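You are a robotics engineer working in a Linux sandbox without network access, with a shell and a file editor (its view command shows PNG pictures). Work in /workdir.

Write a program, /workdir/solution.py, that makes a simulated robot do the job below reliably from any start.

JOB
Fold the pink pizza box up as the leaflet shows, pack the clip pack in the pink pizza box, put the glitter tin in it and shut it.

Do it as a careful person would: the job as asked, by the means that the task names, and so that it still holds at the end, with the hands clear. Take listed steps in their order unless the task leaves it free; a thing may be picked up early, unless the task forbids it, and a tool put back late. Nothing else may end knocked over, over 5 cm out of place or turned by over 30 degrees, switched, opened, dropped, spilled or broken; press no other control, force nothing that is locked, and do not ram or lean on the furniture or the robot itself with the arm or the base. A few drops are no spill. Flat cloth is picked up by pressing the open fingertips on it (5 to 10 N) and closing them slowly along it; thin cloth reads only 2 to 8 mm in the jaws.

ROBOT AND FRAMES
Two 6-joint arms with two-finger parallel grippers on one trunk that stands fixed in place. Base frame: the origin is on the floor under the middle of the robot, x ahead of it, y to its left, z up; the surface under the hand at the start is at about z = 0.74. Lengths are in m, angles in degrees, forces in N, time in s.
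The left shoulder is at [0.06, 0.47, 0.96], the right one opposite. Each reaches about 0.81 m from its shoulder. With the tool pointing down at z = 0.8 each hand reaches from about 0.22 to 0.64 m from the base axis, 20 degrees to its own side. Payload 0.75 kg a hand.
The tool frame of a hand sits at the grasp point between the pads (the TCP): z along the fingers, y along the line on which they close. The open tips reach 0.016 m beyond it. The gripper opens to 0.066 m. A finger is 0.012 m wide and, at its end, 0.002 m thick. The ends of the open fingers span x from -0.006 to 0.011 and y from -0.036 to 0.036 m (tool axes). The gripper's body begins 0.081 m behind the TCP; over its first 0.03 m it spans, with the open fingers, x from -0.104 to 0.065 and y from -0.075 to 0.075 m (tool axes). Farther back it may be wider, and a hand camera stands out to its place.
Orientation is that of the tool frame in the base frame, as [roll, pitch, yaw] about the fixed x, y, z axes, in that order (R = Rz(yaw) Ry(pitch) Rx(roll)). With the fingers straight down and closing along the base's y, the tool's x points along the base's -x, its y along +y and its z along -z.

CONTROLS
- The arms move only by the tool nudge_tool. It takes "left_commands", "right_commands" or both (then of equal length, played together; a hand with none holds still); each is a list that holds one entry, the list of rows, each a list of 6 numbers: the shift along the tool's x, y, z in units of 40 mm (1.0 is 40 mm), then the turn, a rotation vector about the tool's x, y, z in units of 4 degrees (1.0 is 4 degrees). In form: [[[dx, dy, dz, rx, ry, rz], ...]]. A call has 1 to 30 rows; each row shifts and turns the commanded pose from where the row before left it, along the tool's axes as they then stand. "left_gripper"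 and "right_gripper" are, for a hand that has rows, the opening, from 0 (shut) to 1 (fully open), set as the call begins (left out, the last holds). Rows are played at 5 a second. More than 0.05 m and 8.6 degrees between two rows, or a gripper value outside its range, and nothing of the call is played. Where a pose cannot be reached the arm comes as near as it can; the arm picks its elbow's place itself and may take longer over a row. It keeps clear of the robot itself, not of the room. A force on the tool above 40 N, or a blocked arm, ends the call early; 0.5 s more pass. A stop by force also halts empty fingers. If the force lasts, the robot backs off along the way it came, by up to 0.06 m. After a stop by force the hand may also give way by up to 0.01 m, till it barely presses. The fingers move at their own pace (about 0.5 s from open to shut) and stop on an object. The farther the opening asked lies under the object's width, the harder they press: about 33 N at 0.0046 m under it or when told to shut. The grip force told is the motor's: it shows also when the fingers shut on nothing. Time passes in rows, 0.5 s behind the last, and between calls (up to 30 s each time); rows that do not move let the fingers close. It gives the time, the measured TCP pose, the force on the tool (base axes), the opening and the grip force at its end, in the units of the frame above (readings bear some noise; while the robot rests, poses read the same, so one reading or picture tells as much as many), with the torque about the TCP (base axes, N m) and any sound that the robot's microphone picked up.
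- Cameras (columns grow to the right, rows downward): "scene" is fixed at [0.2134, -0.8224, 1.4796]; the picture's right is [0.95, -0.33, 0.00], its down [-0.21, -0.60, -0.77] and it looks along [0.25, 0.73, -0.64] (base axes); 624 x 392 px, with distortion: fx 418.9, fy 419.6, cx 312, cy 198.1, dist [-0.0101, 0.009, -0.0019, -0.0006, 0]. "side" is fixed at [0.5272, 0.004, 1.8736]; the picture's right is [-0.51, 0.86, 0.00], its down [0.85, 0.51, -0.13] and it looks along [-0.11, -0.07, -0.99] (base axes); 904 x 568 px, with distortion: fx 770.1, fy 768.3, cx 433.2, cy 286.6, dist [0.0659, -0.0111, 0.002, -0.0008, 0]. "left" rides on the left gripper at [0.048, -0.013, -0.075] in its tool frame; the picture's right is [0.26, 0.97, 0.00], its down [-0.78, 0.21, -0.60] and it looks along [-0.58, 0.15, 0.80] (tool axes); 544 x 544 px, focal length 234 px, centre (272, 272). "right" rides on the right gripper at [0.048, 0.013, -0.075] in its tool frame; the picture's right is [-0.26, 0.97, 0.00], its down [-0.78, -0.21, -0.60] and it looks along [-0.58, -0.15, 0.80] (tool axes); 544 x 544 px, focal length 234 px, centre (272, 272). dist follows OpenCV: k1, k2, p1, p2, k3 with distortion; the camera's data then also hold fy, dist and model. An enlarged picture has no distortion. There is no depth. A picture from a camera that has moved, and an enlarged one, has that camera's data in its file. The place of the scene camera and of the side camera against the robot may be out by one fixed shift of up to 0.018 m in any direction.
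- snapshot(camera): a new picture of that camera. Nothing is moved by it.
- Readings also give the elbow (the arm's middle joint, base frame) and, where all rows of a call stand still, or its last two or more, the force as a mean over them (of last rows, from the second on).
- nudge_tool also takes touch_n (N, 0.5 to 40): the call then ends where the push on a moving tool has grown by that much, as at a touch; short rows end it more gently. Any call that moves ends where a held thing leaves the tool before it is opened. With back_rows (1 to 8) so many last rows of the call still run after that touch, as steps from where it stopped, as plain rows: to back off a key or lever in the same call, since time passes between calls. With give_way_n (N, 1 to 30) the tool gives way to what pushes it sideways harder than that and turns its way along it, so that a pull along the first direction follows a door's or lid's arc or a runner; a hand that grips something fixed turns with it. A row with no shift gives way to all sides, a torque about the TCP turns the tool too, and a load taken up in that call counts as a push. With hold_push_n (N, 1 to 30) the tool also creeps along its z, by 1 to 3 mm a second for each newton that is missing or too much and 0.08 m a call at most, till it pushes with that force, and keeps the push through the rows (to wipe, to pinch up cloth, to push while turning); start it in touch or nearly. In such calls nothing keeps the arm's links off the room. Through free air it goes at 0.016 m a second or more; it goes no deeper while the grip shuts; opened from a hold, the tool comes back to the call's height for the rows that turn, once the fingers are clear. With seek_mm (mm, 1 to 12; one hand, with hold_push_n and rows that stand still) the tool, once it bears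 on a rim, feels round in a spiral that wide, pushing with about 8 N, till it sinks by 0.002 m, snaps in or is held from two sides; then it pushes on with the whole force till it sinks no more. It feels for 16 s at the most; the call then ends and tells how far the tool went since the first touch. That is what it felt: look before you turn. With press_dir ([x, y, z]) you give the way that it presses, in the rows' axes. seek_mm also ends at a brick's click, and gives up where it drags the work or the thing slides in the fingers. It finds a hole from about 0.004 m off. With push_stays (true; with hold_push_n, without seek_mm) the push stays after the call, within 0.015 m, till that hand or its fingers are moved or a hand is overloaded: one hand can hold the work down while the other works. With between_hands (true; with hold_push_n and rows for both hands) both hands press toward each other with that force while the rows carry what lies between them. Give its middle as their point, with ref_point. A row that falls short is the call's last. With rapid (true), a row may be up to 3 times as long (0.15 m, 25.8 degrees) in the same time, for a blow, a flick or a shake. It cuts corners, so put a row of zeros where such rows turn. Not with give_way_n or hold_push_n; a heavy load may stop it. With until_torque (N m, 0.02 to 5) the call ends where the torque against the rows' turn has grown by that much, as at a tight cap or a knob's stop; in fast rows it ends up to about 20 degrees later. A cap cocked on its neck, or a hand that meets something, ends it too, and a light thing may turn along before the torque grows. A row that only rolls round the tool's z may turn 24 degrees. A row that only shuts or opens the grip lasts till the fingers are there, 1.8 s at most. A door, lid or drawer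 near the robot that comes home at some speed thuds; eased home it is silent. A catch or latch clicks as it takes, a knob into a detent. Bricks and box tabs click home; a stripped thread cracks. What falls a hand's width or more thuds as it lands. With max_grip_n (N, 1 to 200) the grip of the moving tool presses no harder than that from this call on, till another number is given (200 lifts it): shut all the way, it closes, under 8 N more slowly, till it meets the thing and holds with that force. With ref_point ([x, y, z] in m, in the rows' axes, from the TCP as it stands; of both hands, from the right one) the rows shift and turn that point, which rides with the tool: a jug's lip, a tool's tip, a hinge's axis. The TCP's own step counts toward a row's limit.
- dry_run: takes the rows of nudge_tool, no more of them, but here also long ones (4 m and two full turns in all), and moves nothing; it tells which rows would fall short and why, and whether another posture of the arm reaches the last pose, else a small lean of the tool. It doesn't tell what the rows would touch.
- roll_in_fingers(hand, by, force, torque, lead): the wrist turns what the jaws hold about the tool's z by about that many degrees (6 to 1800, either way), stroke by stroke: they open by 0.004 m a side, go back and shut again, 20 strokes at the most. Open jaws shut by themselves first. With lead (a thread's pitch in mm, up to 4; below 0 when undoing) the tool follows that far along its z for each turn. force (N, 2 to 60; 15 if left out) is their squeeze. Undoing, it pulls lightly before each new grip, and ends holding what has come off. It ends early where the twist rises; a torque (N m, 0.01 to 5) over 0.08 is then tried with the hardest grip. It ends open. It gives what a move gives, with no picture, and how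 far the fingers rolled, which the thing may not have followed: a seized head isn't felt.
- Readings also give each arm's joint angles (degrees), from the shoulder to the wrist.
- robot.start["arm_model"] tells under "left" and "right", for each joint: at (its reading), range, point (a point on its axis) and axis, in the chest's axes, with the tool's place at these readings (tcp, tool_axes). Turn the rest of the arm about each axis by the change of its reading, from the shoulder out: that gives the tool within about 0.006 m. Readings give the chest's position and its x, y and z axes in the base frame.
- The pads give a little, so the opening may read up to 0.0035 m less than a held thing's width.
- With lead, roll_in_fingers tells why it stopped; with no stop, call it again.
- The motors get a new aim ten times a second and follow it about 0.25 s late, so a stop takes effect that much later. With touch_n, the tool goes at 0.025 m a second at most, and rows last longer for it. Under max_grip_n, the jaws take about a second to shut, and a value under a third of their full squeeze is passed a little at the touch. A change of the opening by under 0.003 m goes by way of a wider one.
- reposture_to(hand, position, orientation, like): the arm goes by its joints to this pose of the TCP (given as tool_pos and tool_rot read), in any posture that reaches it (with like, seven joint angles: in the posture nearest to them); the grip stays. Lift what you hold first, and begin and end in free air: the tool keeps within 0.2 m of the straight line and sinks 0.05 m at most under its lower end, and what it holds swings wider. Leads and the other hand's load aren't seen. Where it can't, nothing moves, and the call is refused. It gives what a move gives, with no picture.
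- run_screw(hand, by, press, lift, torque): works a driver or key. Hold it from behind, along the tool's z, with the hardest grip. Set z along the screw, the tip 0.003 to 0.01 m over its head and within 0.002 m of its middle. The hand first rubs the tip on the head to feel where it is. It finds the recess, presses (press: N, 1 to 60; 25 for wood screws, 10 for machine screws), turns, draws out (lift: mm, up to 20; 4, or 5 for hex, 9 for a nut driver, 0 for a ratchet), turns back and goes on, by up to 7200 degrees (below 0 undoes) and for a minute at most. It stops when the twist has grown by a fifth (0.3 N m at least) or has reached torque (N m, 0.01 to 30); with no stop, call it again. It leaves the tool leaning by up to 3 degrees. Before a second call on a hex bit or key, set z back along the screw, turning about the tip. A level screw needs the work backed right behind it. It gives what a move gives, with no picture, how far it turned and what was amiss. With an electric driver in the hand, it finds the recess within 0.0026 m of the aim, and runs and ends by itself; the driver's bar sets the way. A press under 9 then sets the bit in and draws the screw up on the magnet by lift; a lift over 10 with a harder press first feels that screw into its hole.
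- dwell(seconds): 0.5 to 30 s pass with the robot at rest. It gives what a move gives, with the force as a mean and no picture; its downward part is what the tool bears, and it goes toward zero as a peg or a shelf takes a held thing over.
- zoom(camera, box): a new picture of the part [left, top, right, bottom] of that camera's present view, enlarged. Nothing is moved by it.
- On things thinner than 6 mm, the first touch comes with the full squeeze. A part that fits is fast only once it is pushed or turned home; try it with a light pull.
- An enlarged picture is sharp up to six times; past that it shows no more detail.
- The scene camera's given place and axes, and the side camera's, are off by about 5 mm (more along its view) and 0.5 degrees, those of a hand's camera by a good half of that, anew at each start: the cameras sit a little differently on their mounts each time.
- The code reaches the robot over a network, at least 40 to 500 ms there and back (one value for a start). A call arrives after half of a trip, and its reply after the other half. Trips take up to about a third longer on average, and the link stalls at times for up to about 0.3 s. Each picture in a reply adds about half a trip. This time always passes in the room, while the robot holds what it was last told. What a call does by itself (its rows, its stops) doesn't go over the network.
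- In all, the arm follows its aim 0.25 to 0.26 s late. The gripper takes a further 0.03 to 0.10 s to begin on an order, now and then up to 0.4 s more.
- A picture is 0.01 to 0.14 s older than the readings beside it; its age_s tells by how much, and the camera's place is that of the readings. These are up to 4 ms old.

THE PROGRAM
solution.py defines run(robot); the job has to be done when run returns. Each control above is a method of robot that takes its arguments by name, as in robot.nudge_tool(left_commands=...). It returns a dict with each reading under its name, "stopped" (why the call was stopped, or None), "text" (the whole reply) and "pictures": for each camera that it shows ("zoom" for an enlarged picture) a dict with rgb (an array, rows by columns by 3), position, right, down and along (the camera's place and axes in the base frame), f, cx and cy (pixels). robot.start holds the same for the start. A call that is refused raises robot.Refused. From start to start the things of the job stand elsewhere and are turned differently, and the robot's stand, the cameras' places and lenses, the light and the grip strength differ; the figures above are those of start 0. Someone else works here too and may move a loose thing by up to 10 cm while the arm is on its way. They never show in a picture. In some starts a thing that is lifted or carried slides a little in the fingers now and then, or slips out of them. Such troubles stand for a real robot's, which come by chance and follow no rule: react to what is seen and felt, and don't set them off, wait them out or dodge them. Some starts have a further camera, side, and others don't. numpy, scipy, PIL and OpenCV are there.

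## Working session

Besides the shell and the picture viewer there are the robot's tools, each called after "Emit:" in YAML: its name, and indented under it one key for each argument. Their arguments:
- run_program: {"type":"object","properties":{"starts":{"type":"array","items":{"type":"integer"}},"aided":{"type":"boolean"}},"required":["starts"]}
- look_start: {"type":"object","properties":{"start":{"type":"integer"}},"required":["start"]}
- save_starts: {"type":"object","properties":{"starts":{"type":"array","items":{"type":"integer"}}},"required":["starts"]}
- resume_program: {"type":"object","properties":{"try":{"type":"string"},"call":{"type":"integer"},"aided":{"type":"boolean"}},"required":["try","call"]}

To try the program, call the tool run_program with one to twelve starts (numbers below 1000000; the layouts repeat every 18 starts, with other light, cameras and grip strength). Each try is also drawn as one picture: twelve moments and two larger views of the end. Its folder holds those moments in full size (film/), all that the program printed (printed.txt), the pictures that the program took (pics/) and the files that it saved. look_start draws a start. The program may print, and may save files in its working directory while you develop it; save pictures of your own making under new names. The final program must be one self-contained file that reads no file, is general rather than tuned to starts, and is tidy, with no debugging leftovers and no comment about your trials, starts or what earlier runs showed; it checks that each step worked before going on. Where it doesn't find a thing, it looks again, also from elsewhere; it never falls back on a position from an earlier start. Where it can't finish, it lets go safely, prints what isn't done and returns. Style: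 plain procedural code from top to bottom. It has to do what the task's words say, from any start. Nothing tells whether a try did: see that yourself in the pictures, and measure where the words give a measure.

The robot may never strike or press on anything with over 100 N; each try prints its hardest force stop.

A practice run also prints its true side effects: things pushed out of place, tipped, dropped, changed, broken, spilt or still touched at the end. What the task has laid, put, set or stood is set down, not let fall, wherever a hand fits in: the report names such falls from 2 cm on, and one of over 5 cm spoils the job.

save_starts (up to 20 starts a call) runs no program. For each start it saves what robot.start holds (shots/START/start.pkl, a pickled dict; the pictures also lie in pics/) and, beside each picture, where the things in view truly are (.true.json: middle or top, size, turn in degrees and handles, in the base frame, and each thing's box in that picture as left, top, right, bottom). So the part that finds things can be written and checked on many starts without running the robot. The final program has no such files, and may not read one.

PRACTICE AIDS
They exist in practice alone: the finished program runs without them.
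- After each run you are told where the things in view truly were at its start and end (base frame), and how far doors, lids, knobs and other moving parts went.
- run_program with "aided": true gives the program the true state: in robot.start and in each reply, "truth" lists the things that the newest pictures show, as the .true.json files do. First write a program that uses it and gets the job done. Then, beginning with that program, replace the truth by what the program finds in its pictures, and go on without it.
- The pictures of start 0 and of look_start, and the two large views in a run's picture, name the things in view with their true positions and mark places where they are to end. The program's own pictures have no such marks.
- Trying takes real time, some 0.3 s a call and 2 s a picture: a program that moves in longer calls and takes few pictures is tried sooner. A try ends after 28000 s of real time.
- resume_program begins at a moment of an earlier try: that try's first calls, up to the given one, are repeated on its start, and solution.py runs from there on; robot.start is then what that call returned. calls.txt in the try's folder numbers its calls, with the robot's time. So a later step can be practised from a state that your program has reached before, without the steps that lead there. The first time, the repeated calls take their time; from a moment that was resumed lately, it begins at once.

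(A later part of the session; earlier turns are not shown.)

```bash
cd /workdir && cat src/moves.py
```

```text
# Balls that cover the gripper's body, cameras and wrist: x, y, z from the fingertips and radius.
BULK = np.array([[0, 60, -102, 27], [0, -60, -102, 27], [0, 0, -90, 38], [42, 0, -100, 28], [-65, 0, -132, 33],
                 [-103, 0, -132, 33], [-5, 0, -160, 48], [0, 0, -216, 48], [0, 0, -45, 36]]) / 1000
# Tilt and roll of the hand, for one view of the box after the other.
BOX_VIEWS = [(27, 0), (15, 70), (15, -70), (35, 110), (35, -110)]


def room(hand, pose):
    """The least gap between the hand's body and the other hand, the table or the robot's stand."""
    mine, theirs, radii = *(BULK[:, :3] @ R.T + p for p, R in (pose, aimed(other(hand)))), BULK[:, 3]
    between = np.linalg.norm(mine[:, None] - theirs, axis=2) - radii[:, None] - radii
    stand = np.maximum(mine[:, 0] - 0.168, mine[:, 2] - 0.9) - radii
    return min(between.min() - 0.015, stand.min(), (mine[:-1, 2] - radii[:-1]).min() - TABLE + 0.01)


def easiest(hand, choices, shared=None, least=-1.0):
    """Of several lists of poses, each with a cost, the one that suits the arm best."""
    best, chosen = least, None
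    for poses, cost in sorted(choices, key=lambda choice: choice[1]):
        score = min(1, min(room(hand, pose) for pose in poses[:shared]) / 0.015) - cost
        if score > best:
            score = min(score, ease(hand, poses[::max(1, len(poses) // 4)] + poses[-1:]) - cost)
        if score > best:
            best, chosen = score, poses
    if chosen is None:
        raise Setback('the %s hand cannot reach its work' % hand)
    return chosen


def lifted(pose, height):
    return np.array([pose[0][0], pose[0][1], max(pose[0][2], TABLE + height)]), pose[1]


def shifted(pose, shift):
    return pose[0] + shift, pose[1]


def is_over(hand, pose, distance, angle):
    p, R = aimed(hand)
    return np.linalg.norm((p - pose[0])[:2]) < distance and np.degrees(np.linalg.norm(turn_of(R.T @ pose[1]))) < angle


def from_shoulder(hand, point):
    return np.linalg.norm((point - ARM[hand]['points'][1])[:2])


def tip_down(R):
    """How far the lowest corner of the fingertips lies under their middle."""
    return 0.001 * abs(R[2, 2]) + 0.005 * abs(R[2, 0]) + 0.002 * abs(R[2, 1])


def rise(hand, height):
    """Take the load off the tips and lift them to this height over the table."""
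    for _ in range(3):
        if aimed(hand)[0][2] < TABLE + height - 0.005:
            top = lifted(aimed(hand), height)
            poses = [shifted(top, -radial(hand, top[0]) * back) for back in (0, 0.01, 0.02, 0.04, 0.07)]
            top = next((pose for pose in poses if joints_for(hand, pose, ARM[hand]['aim'])[1] < 0.0005), poses[-1])
            move(hand, [top], step=0.025, push=NO_PUSH)


def fly(hand, pose, height=0.11):
    """Bring the hand through free air to this height over a pose."""
    rise(hand, height)
    q = posture(hand, lifted(pose, height))
    if q is None:
        raise Setback('the %s hand cannot reach its work' % hand)
    jump(hand, q)


def open_jaws(hand):
    if ARM[hand]['width'] < OPEN - 0.006:
        move(hand, [aimed(hand)], grip=OPEN, max_grip_n=200)


def release(hand, height=0.11):
    """Set down what the hand holds, let go of it and lift the hand clear."""
    arm = ARM[hand]
    if arm['way down']:
        move(hand, arm['way down'], step=0.015)
    if arm['width'] > arm['grip'] + 0.001:
        pose = aimed(hand)
        move(hand, [pose], grip=0.03 if arm['holds'] == 'front' and WORLD['clicked'] else OPEN, max_grip_n=200, push=NO_PUSH)
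        move(hand, [shifted(pose, -pose[1][:, 2] * 0.035)])
    arm.update({'holds': None, 'way down': []})
    rise(hand, height)


def park(hand):
    release(hand)
    point = np.array([0.33, SIDE[hand] * 0.3 - 0.1, TABLE + 0.18])
    fly(hand, (point, leaning(hand, point, 15)), max(0.11, box_height() + 0.07))


def box_view(hand, u, v, view):
    """Pose from which the hand looks at this point of the box, or None if it has no room there."""
    R = leaning(hand, at(u, v, 0), *view)
    pose = (at(u, v, 0) + R[:, 2] * max(0.178, box_height() + 0.08) / R[2, 2], R)
    return pose if ease(hand, [pose]) >= -1 and room(hand, pose) >= -0.01 else None


def look(hand, u, v, *groups, here=False):
    """See how the box lies about this point of it: from where the hand is if asked, then from one view after the other."""
    before, shots = BOX['pose'], []
    for view in [None] * here + BOX_VIEWS:
        if view:
            pose = box_view(hand, u, v, view)
            if pose is None:
                continue
            if not is_over(hand, pose, 0.012, 5) or aimed(hand)[0][2] < pose[0][2] - 0.01:
                fly(hand, pose, pose[0][2] - TABLE - 0.06)
        open_jaws(hand)
        shots.append(take_picture(hand))
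        if update_box(shots[-1], groups, 0.005):
            break
    else:
        if shots:
            BOX['pose'] = search(shots)
        if not any(update_box(shot, groups, 0.01) for shot in shots):
            BOX['pose'] = before
            raise Setback('the box is not seen clearly')
    if np.linalg.norm((BOX['pose'] - before) * [1, 1, 0.2]) > 0.035 and ARM[other(hand)]['holds']:
        raise Setback('the box has moved')


def stand_on(hand, point, R, force):
    """Press the open fingertips on flat card or on the table."""
    pose = (point + EZ * tip_down(R), R)
    fly(hand, pose)
    ARM[hand]['holds'] = 'floor'
    move(hand, [shifted(pose, EZ * 0.015), shifted(pose, EZ * 0.005), pose], step=0.03, grip=OPEN, max_grip_n=200)
    move(hand, [pose], push=[0, 0, -0.5 * force])
    move(hand, [pose], push=[0, 0, -np.clip(1.5 * force + 3 - ARM[hand]['force'][2], 0.2 * force, force + 4)])
    if true_pose(hand)[0][2] > pose[0][2] + 0.015:
        raise Setback('the %s hand came down on something else' % hand)


def pin(hand, v, lean):
    """Hold the blank still with the open fingertips, the hand leaning out of the other one's way."""
    choices = [([(at(u, v, 3), leaning(hand, at(u, v, 3), tilt, 0, skew))], abs(skew + SIDE[hand] * 25) / 200 + abs(tilt - lean) / 100 + u / 200)
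               for u in (0, 25, 50) for tilt in (25, 35, 45) for skew in (0, 25, -25)]
    stand_on(hand, *easiest(hand, choices)[0], 22)


def wall_grasps(wall):
    """Ways of taking an upright wall between the fingers from above, each with a cost."""
    if wall == 'front':
        return [((at(u, 103.2, 30), tool_axes(way(tilt, 0, -1), way(side, 0, 0))), tilt + abs(u) / 200)
                for u in (0, -30) for tilt in (0, 0.15, 0.3, 0.45) for side in (1, -1)]
    angle = np.radians(BOX['angles'][wall])
    point = at(SIGNS[wall] * (101.5 + max(0, 49 * np.cos(angle) - 12)), -35, min(32, 49 * np.sin(angle) - 14))
    return [((point, tool_axes(way(0, tilt, -1), way(0, -1, 0))), abs(tilt - 0.6)) for tilt in (0.7, 0.6, 0.45, 0.3)]


def check_hold(hand):
    thin, thick = {'near': (1, 5), 'far': (1, 5), 'front': (6, 13)}.get(ARM[hand]['holds'], (43, 57))
    if not thin < 1000 * ARM[hand]['width'] < thick:
        raise Setback('the %s hand has no hold on the %s' % (hand, ARM[hand]['holds']))


def hold_wall(hand, wall, press, *goals):
    """Hold the box by a wall, slide it to the first of these poses and press it on the table there."""
    if ARM[hand]['holds'] != wall:
        release(hand, 0.09)
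        pose = easiest(hand, [([pose] + [carried(pose, goal) for goal in goals], cost) for pose, cost in wall_grasps(wall)])[0]
        fly(hand, pose, 0.09)
        move(hand, [shifted(pose, -pose[1][:, 2] * 0.035), pose], grip=0.05, max_grip_n=200)
        ARM[hand]['holds'] = wall
        move(hand, [pose], grip=0, max_grip_n=30, rest=2)
    check_hold(hand)
    if wall in SIGNS and BOX['angles'][wall] > 80:
        BOX['angles'][wall] = 88
    pose = carried(aimed(hand), goals[0])
    if not is_over(hand, pose, 0.006, 2):
        move(hand, [pose], twist=4, push=NO_PUSH, rest=1)
        BOX['pose'] = np.array(goals[0], float)
        check_hold(hand)
    move(hand, [aimed(hand)], push=[0, 0, -press])


# Creasing a flat-lying flap: one fingertip stands on the card while the other one carries the flap's edge up and over.

TOP_ROLL = 40.0
# Extra roll, which lifts the outer fingertip, for one try at a flat flap after the other.
PINCH_ROLLS = [0, 1.3, 0, -1, 2.3]


def jaws(inner, out, R, roll, width):
    """Pose with the inner fingertip at a point and the tool rolled about it, so that the outer fingertip lifts."""
    spin = about(cross(out, EZ), roll)
    return inner + spin @ out * width / 2, spin @ R


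def stroke_plan(length, rest, inset, goal):
    """Flap angle, roll and opening, degree by degree, while the outer finger carries a flap's edge round its hinge."""
    steps, depth = [], length * np.sin(np.radians(rest))
    for angle in np.arange(rest, goal + 1):
        x, z = inset + length * np.cos(np.radians(angle)), length * np.sin(np.radians(angle))
        roll = np.degrees(np.arctan2(z, x) - np.arcsin(min(1, depth / np.hypot(x, z))))
        roll = min(TOP_ROLL, max(roll, TOP_ROLL * (angle - rest) / max(100 - rest, 35), steps[-1][1] if steps else 0))
        width = x * np.cos(np.radians(roll)) + z * np.sin(np.radians(roll))
        if width < 0.002:
            break
        if angle - roll > 90:
            width = inset * np.sin(np.radians(angle)) / np.sin(np.radians(angle - roll))
        steps.append((angle, roll, width))
        if roll == TOP_ROLL and angle < 84:
            break
    return np.array(steps)


def stroke_tool(hand, inner, out, steps):
    """The tool's orientation, as upright as the arm's reach allows, for a stroke."""
    along, choices = cross(EZ, out), []
    some = [(0, 0, 0), (0, -2, steps[0, 2])] + list(steps[::8]) + [steps[-1]]
    for tilt in (0, 0.08, -0.08, 0.15, -0.15, 0.3, -0.3, 0.45, -0.45):
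        for side in (1, -1):
            R = tool_axes(along * tilt - EZ, along * side)
            choices.append(([jaws(inner, out, R, roll, width) for _, roll, width in some],
                            abs(tilt) * (3 if steps[0, 0] < 5 else 1) + 0.2 * (R[:, 0] @ aimed(hand)[1][:, 0] < 0)))
    return easiest(hand, choices, least=0.3 if steps[0, 0] > 50 else -1)[0][1]


def bear(hand, inner, out, R, width, force):
    """Stand the inner fingertip on the card; gives the push to ask for so that it presses with this force."""
    move(hand, [jaws(inner + EZ * height, out, R, -2, width) for height in (0.052, 0.012)], step=0.022, twist=7.5,
         grip=width, max_grip_n=200)
    move(hand, [jaws(inner + EZ * height, out, R, -2, width) for height in (0.005, 0.001, 0, 0)], push=np.outer([0, 0, -8, -15], EZ))
    if true_pose(hand)[0][2] > inner[2] + 0.015:
        raise Setback('the %s hand came down on the flap' % hand)
    return float(np.clip(18 + force - ARM[hand]['force'][2], 8, force + 5))


def first_stroke(hand, hinge, out, R, length, force):
    """Pinch a flap that lies flat on the table by its edge, and lift it."""
    inner, width = hinge - out * 0.012 + EZ * (0.003 + tip_down(R)), 0.012 + length
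    press = bear(hand, inner, out, R, min(OPEN, width + 0.009), force)
    slid = (true_pose(hand)[0] - aimed(hand)[0]) @ out
    inner, width = inner + out * 0.002, width - 0.002
    follow(hand, [jaws(inner, out, R, roll, width) for roll in (-2, -2, -4.2, -4.2, -2.4, -2.4)],
           [-EZ * press - out * pull for pull in (0, 0, 0, 4, 8, 10)], grip=width - slid - 0.005, max_grip_n=8)
    follow(hand, [jaws(inner, out, R, roll, width - 0.002) for roll in np.linspace(0, 33, 7)[1:]],
           [-EZ * press - out * 10], grip=length - 0.003, max_grip_n=10)
    ease_off(hand, inner, out, R)


def stroke(hand, inner, out, R, steps, force):
    """Bend a flap that already stands off the table farther, by rolling the hand and closing the jaws."""
    press = bear(hand, inner, out, R, min(OPEN, steps[0, 2] + 0.009), force)
    if move(hand, [jaws(inner, out, R, -2, steps[0, 2])], grip=steps[0, 2] - (0.016 if steps[0, 0] < 12 else 0.008),
            push=[0, 0, -press], max_grip_n=12, rest=2):
        shift, done = max(ARM[hand]['width'] - steps[0, 2] - 0.002, -0.005), 0
        rolled = int(np.argmax(steps[:, 1] > steps[-1, 1] - 0.1))
        for end in np.linspace(rolled, len(steps) - 1, 1 + int(np.ceil((len(steps) - rolled - 4) / 28))).astype(int):
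            rows = np.linspace(done, end, 3 if done else 7).astype(int)[1:]
            poses, width = [jaws(inner, out, R, steps[k, 1], steps[k, 2] + shift) for k in rows], steps[end, 2] + shift
            if not move(hand, poses, twist=8.4, grip=min(ARM[hand]['grip'], width - 0.006), max_grip_n=15):
                break
            if ARM[hand]['width'] > width + 0.005:
                break
            done = end
    ease_off(hand, inner, out, R)


def ease_off(hand, inner, out, R):
    """Take the load off the rolled fingers, open them and lift them clear."""
    roll, width = np.degrees(np.arcsin(true_pose(hand)[1][:, 2] @ out)), ARM[hand]['width']
    count = 1 + int((OPEN - width) / np.interp(from_shoulder(hand, inner), [0.3, 0.45], [0.02, OPEN]))
    inner = inner + EZ * 0.002
    move(hand, [jaws(inner, out, R, roll, width)], push=[0, 0, -8], max_grip_n=6)
    for part in np.arange(1, count + 1) / count:
        opening = width + (OPEN - width) * part
        move(hand, [jaws(inner, out, R, roll * (1 - 0.4 * part), opening)], step=0.04, twist=8.4, grip=opening)
    for _ in range(2):
        if move(hand, [jaws(inner + EZ * 0.006, out, R, roll * 0.4, OPEN), jaws(inner + EZ * 0.048, out, R, 0, OPEN)],
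                step=0.03, twist=8.4, push=NO_PUSH, grip=OPEN, max_grip_n=200):
            break
    rise(hand, 0.13)


def crease(hand, name, spot, goal, bend):
    """Bend a flap, stroke by stroke, until it stays at the goal angle. False if it stands, but is out of reach."""
    point, axis, outline = PANELS[name][1:]
    outward = np.array([-axis[1], axis[0]])
    length, place = max((np.array(outline) - point) @ outward) / 1000, np.array(point) + spot * np.abs(axis)
    force = 25 if 'wing' in name else np.interp(from_shoulder(hand, at(*place, 0)), [0.25, 0.45], [24, 29])
    rolls = cycle(PINCH_ROLLS[name == 'far wing':])
    for count in range(18):
        rest, out, overloads = max(0, BOX['angles'][name]), way(*outward, 0), WORLD['overloads']
        if rest > goal:
            return True
        flat = rest < (5 if count % 3 else 9)
        inset = 0.009 if flat else min(0.058 - length * np.cos(np.radians(rest)), length + (0.002 if name in SIGNS else -0.004))
        steps = stroke_plan(length, 0, inset, 38) if flat else stroke_plan(length, rest, inset, min(176, bend))
        try:
            R = stroke_tool(hand, at(*place, 3) - out * inset, out, steps)
        except Setback:
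            if rest < 50:
                raise
            return False
        if not count or not is_over(hand, (at(*place, 0), R), 0.06, 25):
            fly(hand, (at(*place, 0), R), 0.13)
        if count and flat:
            first_stroke(hand, at(*place, 0), out, about(cross(out, EZ), next(rolls)) @ R, length, force)
< truncated lines 307-341 >
...SH)


# The front wall, and the inner wall that rolls down over the ears.

# The leading fingertip's v and z, the tool's roll, the opening and the downward force, as the inner wall is rolled down.
ROLL_PATH = [(100, 91, -38.5, 50, 1), (87, 84, -38.5, 50, 2.4), (81, 76, -40, 50, 3.4), (78, 68, -32.5, 50, 3.4),
             (88, 61, -38, 28, 6), (88, 44, -35, 28, 10), (74.5, 39, -9.4, 40, 3.4), (77, 27, 3, 34, 3.4), (80, 18, -1, 29, 2)]
LOCKED = {'front': 89.5, 'top': 81, 'inner': 98}
FRONT_GUESSES = [LOCKED] + [{'front': front, 'top': top, 'inner': inner} for front in range(0, 71, 7)
                            for top, inner in ((1, 1), (10, 5), (22, 10), (42, 10), (42, 35), (43, 62)) if front > 25 or top < 20]


def wall_point(distance, front, bend):
    """Point on the outside of the inner wall, and its inward normal, with the front wall and the roll at these angles."""
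    angles = {'front': front, 'top': bend / 2, 'inner': bend / 2}
    point = on('inner', (0, 162.4 + distance, 0), angles)
    return point, unit(on('inner', (0, 162.4 + distance, 1), angles) - point)


def swung(pose, pivot, axis, angle):
    return pivot + about(axis, angle) @ (pose[0] - pivot), about(axis, angle) @ pose[1]


def raise_front(hand):
    """While the other hand lifts the blank by its far wall, get under the front wall; then bend it up."""
    points, choices, helper = [wall_point(33, front, 13) for front in (13, 24, 36, 48, 60, 72, 82)], [], other(hand)
    for skew in (0, 15, -15, 30):
        out = about(EZ, skew) @ way(0, -1, 0)
        places = [at(40, 228, 17), at(40, 200, 15)] + [point - normal * 0.004 + way(0.04, 0, 0) for point, normal in points]
        choices.append(([(place, tool_axes(out - EZ * 1.1, -out)) for place in places], abs(skew) / 100))
    poses, held = easiest(hand, choices), aimed(helper)
    fly(hand, poses[0], 0.06)
    ARM[helper]['way down'] = [held]
    move(helper, [shifted(swung(held, at(-101.5, 0, 0), way(0, -1, 0), 10), EZ * 0.012)], step=0.012, twist=3, push=NO_PUSH)
    check_hold(helper)
    move(hand, poses[:2], step=0.015, grip=0, max_grip_n=200, rest=1)
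    move(helper, [held], step=0.012, twist=3)
    ARM[helper]['way down'] = []
    move(helper, [held], push=[0, 0, -12])
    follow(hand, poses[2:], [normal * 1.5 for _, normal in points], rest=1)
    move(hand, [poses[-3], poses[-4], shifted(poses[-4], way(0, 0.03, 0.03))], step=0.025, push=NO_PUSH)


def roll_front(hand):
    """One fingertip brings the inner wall over the ears and down while the other one stays before the front wall."""
    front, bend = BOX['angles']['front'], BOX['angles']['top'] + BOX['angles']['inner']
    if bend < 60:
        stages = [(wall_point(40, angle, max(bend, least))[0], -38.5, 0.05) for angle, least in np.linspace((front, 0), (66, 24), 3)]
        path = ROLL_PATH
    else:
        stages = [(on('front', (0, 146, 0), {'front': angle}) + way(0, -0.046, 0.042), -42, 0.062) for angle in np.linspace(front, 86, 5)]
        path = ROLL_PATH[4:]
    stages += [(at(0, v, z), roll, width / 1000) for v, z, roll, width, _ in path]
    choices = []
    for side in (1, -1):
        for tilt in (0, 0.15, 0.3, 0.45):
            R = tool_axes(way(tilt, 0, -1), way(side, 0, 0))
            poses = [jaws(lead, way(0, 1, 0), R, roll, width) for lead, roll, width in stages]
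            choices.append(([shifted(poses[0], way(0, 0.022, 0))] + poses + [(at(0, 102, 12), R)], tilt))
    poses = easiest(hand, choices)
    fly(hand, shifted(poses[0], way(0, 0.015, 0)), 0.12)
    move(hand, poses[:1], grip=stages[0][2], max_grip_n=200)
    follow(hand, poses[1:6], [way(0, -0.4 * k, -0.15 * k * k * (bend < 60)) for k in range(5)], rest=1)
    for pose, (_, _, _, width, force) in zip(poses[6:-1], ROLL_PATH[-len(poses[6:-1]):]):
        move(hand, [pose], step=0.008, twist=5, grip=width / 1000, push=way(0, -1.2, -force))
        if true_pose(hand)[0][2] > pose[0][2] + 0.016:
            raise Setback('the inner wall does not go down')
    seat_tabs(hand, poses[-1][1])


def seat_tabs(hand, R):
    """Squeeze the foot of the rolled wall, rocking the fingers so that the tabs ride over the floor and drop in."""
    def pose(roll, width):
        return jaws(at(0, 108, 12), way(0, -1, 0), R, roll, width)

    ARM[hand]['holds'] = 'front'
    move(hand, [pose(-3, 0.022)], grip=0, max_grip_n=200, push=NO_PUSH, rest=2)
    for roll in (7, -5, 10, -6, 12, -8, 14, -9, 14, -10):
        move(hand, [pose(roll, ARM[hand]['width'])], twist=4, rest=1)
        if roll < 0 and (ARM[hand]['width'] < 0.0096 or WORLD['clicked']):
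            break
    move(hand, [pose(-5, ARM[hand]['width'])], max_grip_n=8, push=[0, 0, -8], rest=1)
    check_hold(hand)
    BOX['angles'].update(LOCKED, **{side + ' front ear': 90 for side in SIGNS})


def press_tabs(hand):
    """While the other hand holds the rolled wall flat and leans aside, press on its top until the tabs click home."""
    def on_top(v, R):
        return at(85, v, 54) + R @ (np.clip(R[2] * 5, -1, 1) * [0.005, 0.002, 0]), R

    helper, choices = other(hand), []
    release(hand)
    held = aimed(helper)
    move(helper, easiest(helper, [([swung(held, held[0], way(0, 1, 0), -lean)], -lean / 60) for lean in (29, 15, 0)]), twist=4)
    for tilt in (45, 50, 55):
        for bearing in (20, 30, 40, 55):
            for roll in (0, 30, -30):
                out = about(EZ, bearing) @ way(0, 1, 0)
                pose = on_top(102, tool_axes(out * np.tan(np.radians(tilt)) - EZ, -out) @ about(EZ, roll))
                choices.append(([pose, shifted(pose, way(0, -0.02, 0.03))], tilt / 100 + abs(roll) / 200))
    R = easiest(hand, choices)[0][1]
    fly(hand, on_top(50, R))
    look(hand, 0, 0, here=True)
    fly(hand, on_top(70, R), 0.09)
    for v, force in ((101.5, 20), (99.5, 22), (103.5, 26), (101.5, 26)):
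        top = on_top(v, R)
        move(hand, [shifted(top, EZ * 0.012), top], grip=0, max_grip_n=200)
        move(hand, [top, top, top], push=[0, 0, -force], rest=1)
        move(hand, [top, shifted(top, EZ * 0.015)], push=NO_PUSH)
        if WORLD['clicked']:
            break
    move(hand, [lifted(on_top(30, R), 0.11)])


# The back wall and the lid.

# Distance from the lid's hinge, angle of the back wall and of the lid, tilt of the tool, forward and downward force.
LID_PATH = [(120, 60, 28, 50, 1, 0), (60, 64, 24, 50, 2, 0), (24, 68, 20, 50, 2, 0), (24, 80, 22, 50, 2, 0),
            (24, 91, 27, 48, 3, 1), (25, 92, 42, 44, 3, 4), (30, 91, 54, 40, 3, 4), (50, 90, 62, 36, 3, 3),
            (80, 90, 67, 32, 2, 2), (115, 90, 71, 30, 1, 1.5), (150, 90, 74, 30, 1, 1), (150, 90, 84, 30, 0, 2),
            (160, 90, 90, 30, 0, 10)]
OPEN_LID_GUESSES = [{'back': back, 'lid': lid} for back in range(0, 61, 5) for lid in (-10, -2, 6, 14) if back + lid > -3]
LID_GUESSES = ([{'lid': lid, 'back': 89} for lid in (90, 86, 82, 78, 74, 70, 64, 58, 50)]
               + [{'lid': lid, 'back': back} for back in range(20, 81, 10) for lid in range(0, 61, 10)])


def lid_point(distance, back, lid):
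    """Point on the outside of the lid, and its inward normal, with the back wall and the lid at these angles."""
    angles = {'back': back, 'lid': lid}
    point = on('lid', (0, -155.8 - distance, 0), angles)
    return point, unit(on('lid', (0, -155.8 - distance, 1), angles) - point)


def lid_poses(hand, back, lid, path):
    """Poses of the shut fingertips: two that lead behind the lid, those that bring it to the path, and the path's."""
    if back + lid < 60:
        states = [(185, *angles, 50) for angles in np.linspace((back, lid), (55, 30), 5)[1:]]
        under = lid_point(203, back, lid)[0] + way(0, 0.012, -0.022)
        entry = [under - way(0, 0.045, 0), under]
    else:
        states, (point, normal) = [], lid_point(120, back, lid)
        entry = [point - normal * 0.05, point - normal * 0.01]
    states += path
    places, choices = entry + [point - normal * 0.004 for point, normal in (lid_point(*state[:3]) for state in states)], []
    for skew in (0, -20, -40):
        out = about(EZ, skew) @ way(0, 1, 0)
        choices.append(([(place, tool_axes(out * np.tan(np.radians(state[3])) - EZ, out))
                         for place, state in zip(places, states[:1] * 2 + states)], -skew / 100))
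    return easiest(hand, choices, max(2, len(places) - 7))


def raise_back(hand):
    """While the other hand tips the box by its front wall, get under the lid; then push the back wall upright."""
    poses, helper = lid_poses(hand, 13, 7, LID_PATH[:5]), other(hand)
    start, held = shifted(poses[0], way(0, -0.03, 0)), aimed(helper)
    fly(hand, start, 0.12)
    ARM[helper]['way down'] = [held]
    move(helper, [swung(held, at(0, 108, 0), way(-1, 0, 0), 27)], twist=3.5, push=NO_PUSH, rest=2)
    check_hold(helper)
    move(hand, [start, shifted(poses[1], way(0, 0.02, 0))], grip=0, max_grip_n=200)
    move(helper, [held], twist=3.5)
    ARM[helper]['way down'] = []
    move(helper, [held], push=[0, 0, -8])
    move(hand, poses[2:10], step=0.03)
    move(hand, poses[10:], step=0.008, push=way(0, 3, -1), rest=1)
    move(hand, poses[-2:4:-1] + [shifted(poses[5], way(0, -0.13, 0))], step=0.025, push=NO_PUSH)
    rise(hand, 0.25)


def backstop(hand):
    """Stand the open fingertips on the table before the front wall, so that the box cannot slide forward."""
    choices = [([(at(0, 115, 0), tool_axes(way(lean, -np.tan(np.radians(tilt)), -1), way(0, 1, 0)))], abs(tilt - 38) / 50 + abs(lean))
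               for tilt in (30, 38, 46) for lean in (0, -0.1, 0.1)]
    stand_on(hand, *easiest(hand, choices)[0], 10)


def shut_lid(hand):
    """Push the lid over from behind, near its hinge first, while the other hand guides the flap in; then press it down."""
    back, lid, helper = BOX['angles']['back'], BOX['angles']['lid'], other(hand)
    path = [state for state in LID_PATH[:-3] if state[1] + state[2] > back + lid] + LID_PATH[-3:]
    poses, pushed = lid_poses(hand, back, lid, path), path[-9:]
    fly(hand, poses[0], max(0.25, box_height() + 0.05))
    move(hand, poses[:-len(pushed)], step=0.03, grip=0, max_grip_n=200)
    for pose, state in zip(poses[-len(pushed):-2], pushed):
        arrived = move(hand, [pose], step=0.012, push=way(0, state[4], -state[5]))
        if not arrived or np.linalg.norm(true_pose(hand)[0] - pose[0]) > 0.022:
            move(hand, [poses[-len(pushed)], poses[0]], push=NO_PUSH)
            raise Setback('the lid sticks on its way')
    R = aimed(helper)[1]
    move(helper, [(at(0, 118, 30), R), (at(0, 138, 50), R)], step=0.025, push=NO_PUSH)
    move(helper, [(at(0, 138, 69), R)], grip=0)
    move(helper, [(at(0, 91, 69), R)], step=0.012)
    move(hand, [poses[-2]], step=0.008, push=[0, 0, -path[-2][5]], rest=1)
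    move(helper, [(at(0, 140, 80), R)])
    move(hand, [poses[-1]], step=0.008, push=[0, 0, -path[-1][5]], rest=2)
    move(hand, [lifted(poses[-1], 0.075)], step=0.008, push=[0, 0, 0])


# The goods.

# Where the fingertips stand (x, y) and the bearing of the camera's side, for one view of the table after the other.
TABLE_VIEWS = [(0.44, 0.4, 90), (0.33, 0.2, 130), (0.52, 0.26, 110), (0.3, 0.48, 120), (0.36, 0.04, 110), (0.45, 0.55, 90)]


def locate(hand, name, packed=False):
    """The middle and the heading of a thing, wherever it lies in the box or on this hand's side of the table."""
    inside, outside = [(box_view(hand, 0, 20, view), at(0, 0, 0), 0.13) for view in BOX_VIEWS[:3]], []
    for x, y, bearing in TABLE_VIEWS:
        side, point = about(EZ, bearing) @ EX, np.array([x, y, TABLE + 0.26])
        outside.append(((point, tool_axes(-side * 0.15 - EZ, side)), point - side * 0.08, 0.33))
    for pose, centre, radius in inside + outside if packed else outside[:2] + inside + outside[2:]:
        if pose:
            fly(hand, pose)
            open_jaws(hand)
            found = find_good(take_picture(hand), name, centre, radius)
            if found:
                return found
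    raise Setback('the %s is not found' % name)


def near_wall(point):
    u, v, _ = np.abs((point - at(0, 0, 0)) @ turn([0, 0, BOX['pose'][2]]))
    return abs(max(u - 0.101, v - 0.104)) < 0.012


def carry_poses(hand, centre, headings, spots):
    """Where the hand takes a thing, lifts it, has it over the box and sets it down."""
    choices = []
    for tilt in (0, 0.15, 0.3, 0.45, 0.6):
        for heading in headings:
            for u, v, turned in spots:
                along, ahead = about(EZ, heading) @ EX, about(EZ, turned) @ way(1, 0, 0)
                for side in (1, -1):
                    take = (centre + EZ * 0.011, tool_axes(along * tilt - EZ, along * side))
                    put = (at(u, v, 8), tool_axes(ahead * tilt - EZ, ahead * side))
                    cramped = any(near_wall(centre + take[1][:, 1] * finger) for finger in (-0.036, 0.036))
                    choices.append(([take, lifted(take, 0.078), lifted(put, 0.078), put], tilt + cramped))
    return easiest(hand, choices)


def stow(hand, name, headings, spots):
    """Carry a thing into the box and set it down at one of these spots; gives where it then lies (u, v in mm)."""
    before, (centre, heading) = np.zeros(3), locate(hand, name)
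    for _ in range(6):
        take, over, above, put = carry_poses(hand, centre, headings(heading), spots)
        if not is_over(hand, take, 0.015, 10) or aimed(hand)[0][2] > TABLE + 0.12:
            fly(hand, take)
        if np.linalg.norm(centre - before) < 0.012:
            break
        before, (centre, heading) = centre, find_good(take_picture(hand), name, centre, 0.13) or locate(hand, name)
    else:
        raise Setback('the %s does not stay in one place' % name)
    move(hand, [lifted(take, 0.05), take], step=0.015, rest=1)
    if true_pose(hand)[0][2] > take[0][2] + 0.006:
        raise Setback('the fingers did not get down beside the %s' % name)
    ARM[hand]['holds'] = name
    move(hand, [take], grip=0, max_grip_n=25, rest=3)
    check_hold(hand)
    for pose, way_down in ((over, [take]), (above, [over, take]), (put, [above, over, take])):
        arrived = move(hand, [pose], step=0.015 if pose is put else 0.025, twist=8, rest=1)
        ARM[hand]['way down'] = way_down if ARM[hand]['width'] > 0.04 else []
        check_hold(hand)
        if not arrived or true_pose(hand)[0][2] > pose[0][2] + 0.017:
            raise Setback('the %s met something on its way' % name)
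    ARM[hand]['way down'] = []
    release(hand)
    found = find_good(take_picture(hand), name, put[0], 0.13, 0.35)
    centre, heading = found if found and np.linalg.norm((found[0] - put[0])[:2]) < 0.015 else locate(hand, name, packed=True)
    corners = np.array([(a, b, 0) for a in (1, -1) for b in (1, -1)]) * np.r_[GOODS[name][0], 0] @ about(EZ, heading).T
    corners = (corners + 1000 * (centre - at(0, 0, 0))) @ turn([0, 0, BOX['pose'][2]])
    if np.abs(corners[:, :2]).max() > 90:
        raise Setback('the %s does not lie well inside the box' % name)
    return corners[:, :2].mean(0)
```

```bash
cd /workdir && cat src/box.py; cat src/dbg.py; cat b.sh; ls view tools dev start0/pics; ls shots | head -100 | tr '\n' ' '
```

```text
TABLE = 0.74
SIGNS = {'far': 1, 'near': -1}


def mirrored(points, side):
    return [(side * u, v) for u, v in points]


def both_halves(points):
    return points + mirrored(points, -1)[::-1]


# The blank in mm: u runs away from the robot, v toward the front wall. Parent, hinge point, hinge axis, outline.
PANELS = {
    'base': (None, None, None, both_halves([(101.5, -106.5), (101.5, 106.5)])),
    'front': ('base', (0, 106.5), (1, 0), both_halves([(101.5, 106.5), (103, 114), (103, 155.7)])),
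    'top': ('front', (0, 155.7), (1, 0), both_halves([(99, 155.7), (99, 162.4)])),
    'inner': ('top', (0, 162.4), (1, 0),
              both_halves([(99, 162.4), (96, 209.5), (73, 209.5), (71, 212.5), (41, 212.5), (39, 209.5)])),
    'back': ('base', (0, -106.5), (-1, 0), both_halves([(102, -155.8), (102, -106.5)])),
    'lid': ('back', (0, -155.8), (-1, 0), both_halves([(98, -359), (98, -155.8)])),
    'flap': ('lid', (0, -359), (-1, 0), both_halves([(81, -400.5), (93, -359)]))}
for NAME, SIGN in SIGNS.items():
    PANELS[NAME] = ('base', (SIGN * 101.5, 0), (0, -SIGN),
                    mirrored([(101.5, -103.2), (150.7, -103.2), (150.7, 103.2), (101.5, 103.2)], SIGN))
    PANELS[NAME + ' front ear'] = (NAME, (0, 103.2), (1, 0),
                                   mirrored([(104.5, 103.2), (149, 103.2), (149, 143.5), (139, 163), (104.5, 163)], SIGN))
    PANELS[NAME + ' back ear'] = (NAME, (0, -103.2), (-1, 0),
                                  mirrored([(104.5, -103.2), (104.5, -159.5), (139, -159.5), (149, -139), (149, -103.2)], SIGN))
    PANELS[NAME + ' wing'] = ('lid', (SIGN * 97, 0), (0, -SIGN),
                              mirrored([(98, -162), (98, -352), (138.5, -337), (138.5, -207), (131, -191), (122, -178),
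                                        (113, -168.5), (106, -163.5)], SIGN))
HINGES = list(PANELS)[1:]
# Where the middle of the base lies (x, y, heading in rad) and how far each hinge is bent, as last seen.
BOX = {'pose': np.zeros(3), 'angles': dict.fromkeys(HINGES, 0.0)}


def way(u, v, z):
    """A direction of the box in the base frame."""
    return turn([0, 0, BOX['pose'][2]]) @ np.array([u, v, z], float)


def at(u, v, z):
    """A point given in mm from the middle of the box, in the base frame."""
    return way(u, v, z) / 1000 + [BOX['pose'][0], BOX['pose'][1], TABLE]


def frames(pose, angles):
    """For each panel, the matrix and offset that take a point of the flat blank (mm) to the base frame."""
    found = {'base': (turn([0, 0, pose[2]]) / 1000, np.array([pose[0], pose[1], TABLE]))}
    for name, (parent, point, axis, _) in PANELS.items():
        if parent:
            (M, t), hinge, R = found[parent], np.r_[point, 1.5], about(np.r_[axis, 0], angles.get(name, 0))
            found[name] = (M @ R, t + M @ (hinge - R @ hinge))
    return found


def on(panel, point, changes=None):
    """Where a point of the flat blank is, with the hinges as last seen but for these changes."""
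    M, t = frames(BOX['pose'], {**BOX['angles'], **(changes or {})})[panel]
    return M @ np.array(point, float) + t


def box_height():
    return max(on(name, (u, v, 1.5))[2] for name, panel in PANELS.items() for u, v in panel[3]) - TABLE


def carried(pose, goal):
    """Where a pose comes to lie when it moves with the box to a new place."""
    spin = turn([0, 0, goal[2] - BOX['pose'][2]])
    return spin @ (pose[0] - at(0, 0, 0)) + [goal[0], goal[1], TABLE], spin @ pose[1]


# ---- development wrapper (not part of the final program)
import pickle, time, base64, sys, builtins, traceback, copy
np.set_printoptions(precision=1,suppress=True,linewidth=200)
SHORT={'right side':'near','left side':'far','right front ear':'near front ear','left front ear':'far front ear','right back ear':'near back ear','left back ear':'far back ear','front wall':'front','wall top':'top','inner wall':'inner','back wall':'back','lid':'lid','right lid wing':'near wing','left lid wing':'far wing','lid flap':'flap'}
DBG={'said':{},'reply':{},'true':{}}
def ab(k): return k if ' ' not in k else ''.join(w[0] for w in k.split())
def true_angles(truth): return {SHORT[t['name'][15:]]:t['now'] for t in truth if 'now' in t and t['name'][15:] in SHORT}
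def true_box(truth):
    b=[t for t in truth if t['name']=='pink pizza box']
    return (b[0]['centre'],b[0]['yaw'],b[0]['tilt']) if b else None
def local(p):
    b=BOX['pose']; return turn([0,0,-b[2]])@(p-[b[0],b[1],TABLE])*1000
_LOGF=open('log.txt','w')
def log(*a): builtins.print(*a,file=_LOGF,flush=True)
def print(*a):
    log('!!',*a); builtins.print(*a)
    if sys.exc_info()[0]: log('!!   '+' > '.join(f.name for f in traceback.extract_tb(sys.exc_info()[2]) if f.name[0]!='_'))
def caller(skip=('move','follow','play','_p','caller','say','_j','_u','_f','_e','<genexpr>')):
    f=sys._getframe()
    while f.f_code.co_name in skip: f=f.f_back
    return f.f_code.co_name
def say(tag,h):
    r=DBG['reply']; I=lambda v:','.join('%.0f'%x for x in v); truth=r.get('truth',[])
    s='%s n%d t%.0f %s %s e%s F%s w%.1f '%(tag,WORLD['robot'].n,r['time'],h[0],I(local(true_pose(h)[0])),I(local(true_pose(h)[0])-local(aimed(h)[0])),I(turn([0,0,-BOX['pose'][2]])@ARM[h]['force']),1000*ARM[h]['width'])
    ta=true_angles(truth); old=DBG['said']
    s+=' '.join('%s=%.0f'%(ab(k),v) for k,v in sorted(ta.items()) if abs(v-old.get(k,0))>1)
    old.update({k:v for k,v in ta.items() if abs(v-old.get(k,0))>1}); b=true_box(truth)
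    if b: s+=' B%d,%d,%.0f'%(*(np.array(b[0][:2])*1000),b[1]%360-180)+(' z%d tilt%d'%(b[0][2]*1000-741,b[2]) if b[2] or b[0][2]>.743 else '')
    if ARM[h]['holds'] in GOODS or tag in('stow',): s+=''.join(' %s%s'%(t['name'][0],I(np.r_[local(np.array(t['centre'])),t.get('tilt',0)])) for t in truth if t['name'] in GOODS)
    log(s)
class Counted:
    def __init__(s,r,n): s.r=r; s.n=n; s.start=r.start; s.Refused=r.Refused; s.is_fake=type(r).__name__=='R'
    def __getattr__(s,k):
        def _c(**kw):
            if DBG['reply'].get('time',0)>1450: raise SystemExit('dev time limit')
            s.n+=1; r=getattr(s.r,k)(**kw)
            if k=='snapshot':
                DBG['truth']=r.get('truth',[])
                if not s.is_fake: pickle.dump((kw,{c:{a:b for a,b in p.items() if a!='rgb'} for c,p in r['pictures'].items()},r.get('truth'),ARM,BOX),open('snap%03d.pkl'%s.n,'wb'))
            else:
                DBG['reply']=r; odd=[l[:110] for l in r['text'].split('\n') if 'out of reach' in l or 'heard' in l]
                if r['stopped'] or odd: log('CUT' if r['stopped'] else 'NOTE','n%d'%s.n,(r['stopped'] or '')[11:85],*odd)
            return r
        return _c
_play,_jump,_update,_track,_set_up,_find,_easiest,_cal=play,jump,update_box,track,set_up,find_good,easiest,calibrate
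def _p(hand,*a,**k):
    ok=_play(hand,*a,**k); say(caller(),hand); return ok
def _t(*a):
    DBG['seen']=_track(*a); return DBG['seen']
def _u(shot,groups,slack):
    t=time.process_time(); old=dict(BOX['angles']); ok=_update(shot,groups,slack); s=DBG['seen']; ta=true_angles(DBG['truth']); b=true_box(DBG['truth']); sd=dict(zip(HINGES,np.sqrt(np.diag(s['covariance']))[9:]))
    loose=[n for g in groups for n in g[0]]
    if not WORLD['robot'].is_fake: pickle.dump((groups,slack),open('look%03d.pkl'%WORLD['robot'].n,'wb'))
    log('SEEN' if ok else 'UNSEEN','n%d'%WORLD['robot'].n,shot['hand'][0],'%d/%d'%(s['matched'].sum(),s['expected'].sum()),'P%d,%d,%.0f'%(*(s['pose'][:2]*1000),np.degrees(s['pose'][2])),'d%.0f,%.0f'%tuple((s['pose'][:2]-b[0][:2])*1000) if b else '',
        ' '.join('%s=%.0f%s%s'%(ab(n),s['angles'][n],'(%.0f)'%ta[n] if n in ta else '','~%.0f'%sd[n] if sd[n]>2.5 else '') for n in HINGES if n in loose or abs(s['angles'][n]-ta.get(n,old[n]))>4),'%.1fs'%(time.process_time()-t))
    return ok
def _f(shot,name,*a):
    r=_find(shot,name,*a); t=[x for x in DBG['truth'] if x['name']==name]
    log('GOOD n%d'%WORLD['robot'].n,name,r and (r[0][:2]*1000,round(r[1])),t and (np.array(t[0]['centre'])*1000,t[0]['yaw']+90,t[0].get('tilt'))); return r
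def _e(hand,choices,shared=None,least=-1.0):
    c=_easiest(hand,choices,shared,least); r=1000*min(room(hand,p) for p in c[:shared]); e=ease(hand,c)
    if r<8 or e<.5: log('TIGHT',hand,caller(),[x[0] is c for x in choices].index(True),'room %.0f ease %.2f'%(r,e))
    return c
def _k(shots):
    t=time.process_time(); n=_cal(shots); b=true_box(WORLD['robot'].start.get('truth',[])); log('CAL',n,BOX['pose']*[1000,1000,57.3],b and (np.array(b[0])*1000,b[1]%360-180),'%.0fs'%(time.process_time()-t)); return n
play,update_box,track,find_good,easiest,calibrate=_p,_u,_t,_f,_e,_k
def _wrap(f):
    def _s(attempt):
        f(attempt); pickle.dump((f.__name__,WORLD['robot'].n,ARM,BOX,{k:v for k,v in WORLD.items() if k!='robot'}),open('cp_%s.pkl'%f.__name__,'wb')); log('CP',f.__name__,WORLD['robot'].n,'t%.0f'%DBG['reply'].get('time',0))
    _s.name=f.__name__; return _s
STEPS[:]=[(_wrap(f),w) for f,w in STEPS]
def set_up(robot):
    DBG['reply']=robot.start
    if RESUME:
        name,n,a,b,w=pickle.loads(base64.b64decode(RESUME)); ARM.update(a); BOX.update(b); WORLD.update(w); del STEPS[:[f.name for f,_ in STEPS].index(name)+1]
        WORLD['robot']=Counted(robot,n)
    else: _set_up(robot); WORLD['robot']=Counted(robot,0)
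#!/bin/bash
# ./b.sh : development build (with logging); FINAL=1 : clean build
cd /workdir; cat src/arm.py src/box.py src/see.py src/moves.py src/job.py > solution.py
python3 -c "import re;s=open('solution.py').read();open('solution.py','w').write(re.sub(r'\n{4,}','\n\n\n',s))"
[ -n "$FINAL" ] && exit
cat src/dbg.py $EXTRA >> solution.py
if [ -n "$RES" ]; then echo "RESUME='$(base64 -w0 $RES)'" >> solution.py; python3 -c "import pickle;print('resume at call',pickle.load(open('$RES','rb'))[1])"; else echo "RESUME=None" >> solution.py; fi
dev:
arm.py
box.py
cal0.py
dbg.py
e1.py
e10.py
e2.py
e3.py
e4.py
e5.py
e6.py
e7.py
e8.py
e9.py
inject.py
job.py
lib0.py
model0.py
moves.py
s1.py
s2.py
s3.py
s4.py
s5.py
s6.py
s7.py
see.py

start0/pics:
000_left.json
000_left.png
000_right.json
000_right.png
000_scene.json
000_scene.png
000_side.json
000_side.png

tools:
all.py
cal.py
calib.py
calib2.py
col.py
ed.py
fake.py
fing.py
fitk.py
fp.py
geo.py
gmove.py
lid.py
low.py
m.py
maps.py
mont.py
ov.py
ps.py
rect.py
see.py
servo.py
servo2.py
servo3.py
sim.py
tc.py
tg.py
tg2.py
trace.py
trk.py
tv.py
ws.py

view:
201.png
205.png
a.png
b.png
blank_raw.png
calib.pkl
maps.png
sceneA.png
sceneB.png
sideA.png
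sideB.png
0 1 10 100 101 102 103 104 105 106 107 108 109 11 110 111 112 113 114 115 116 117 12 121 13 139 14 15 16 17 2 200 201 202 203 204 205 206 207 208 209 210 211 212 213 214 215 216 217 218 219 3 4 5 6 7 8 9 
```

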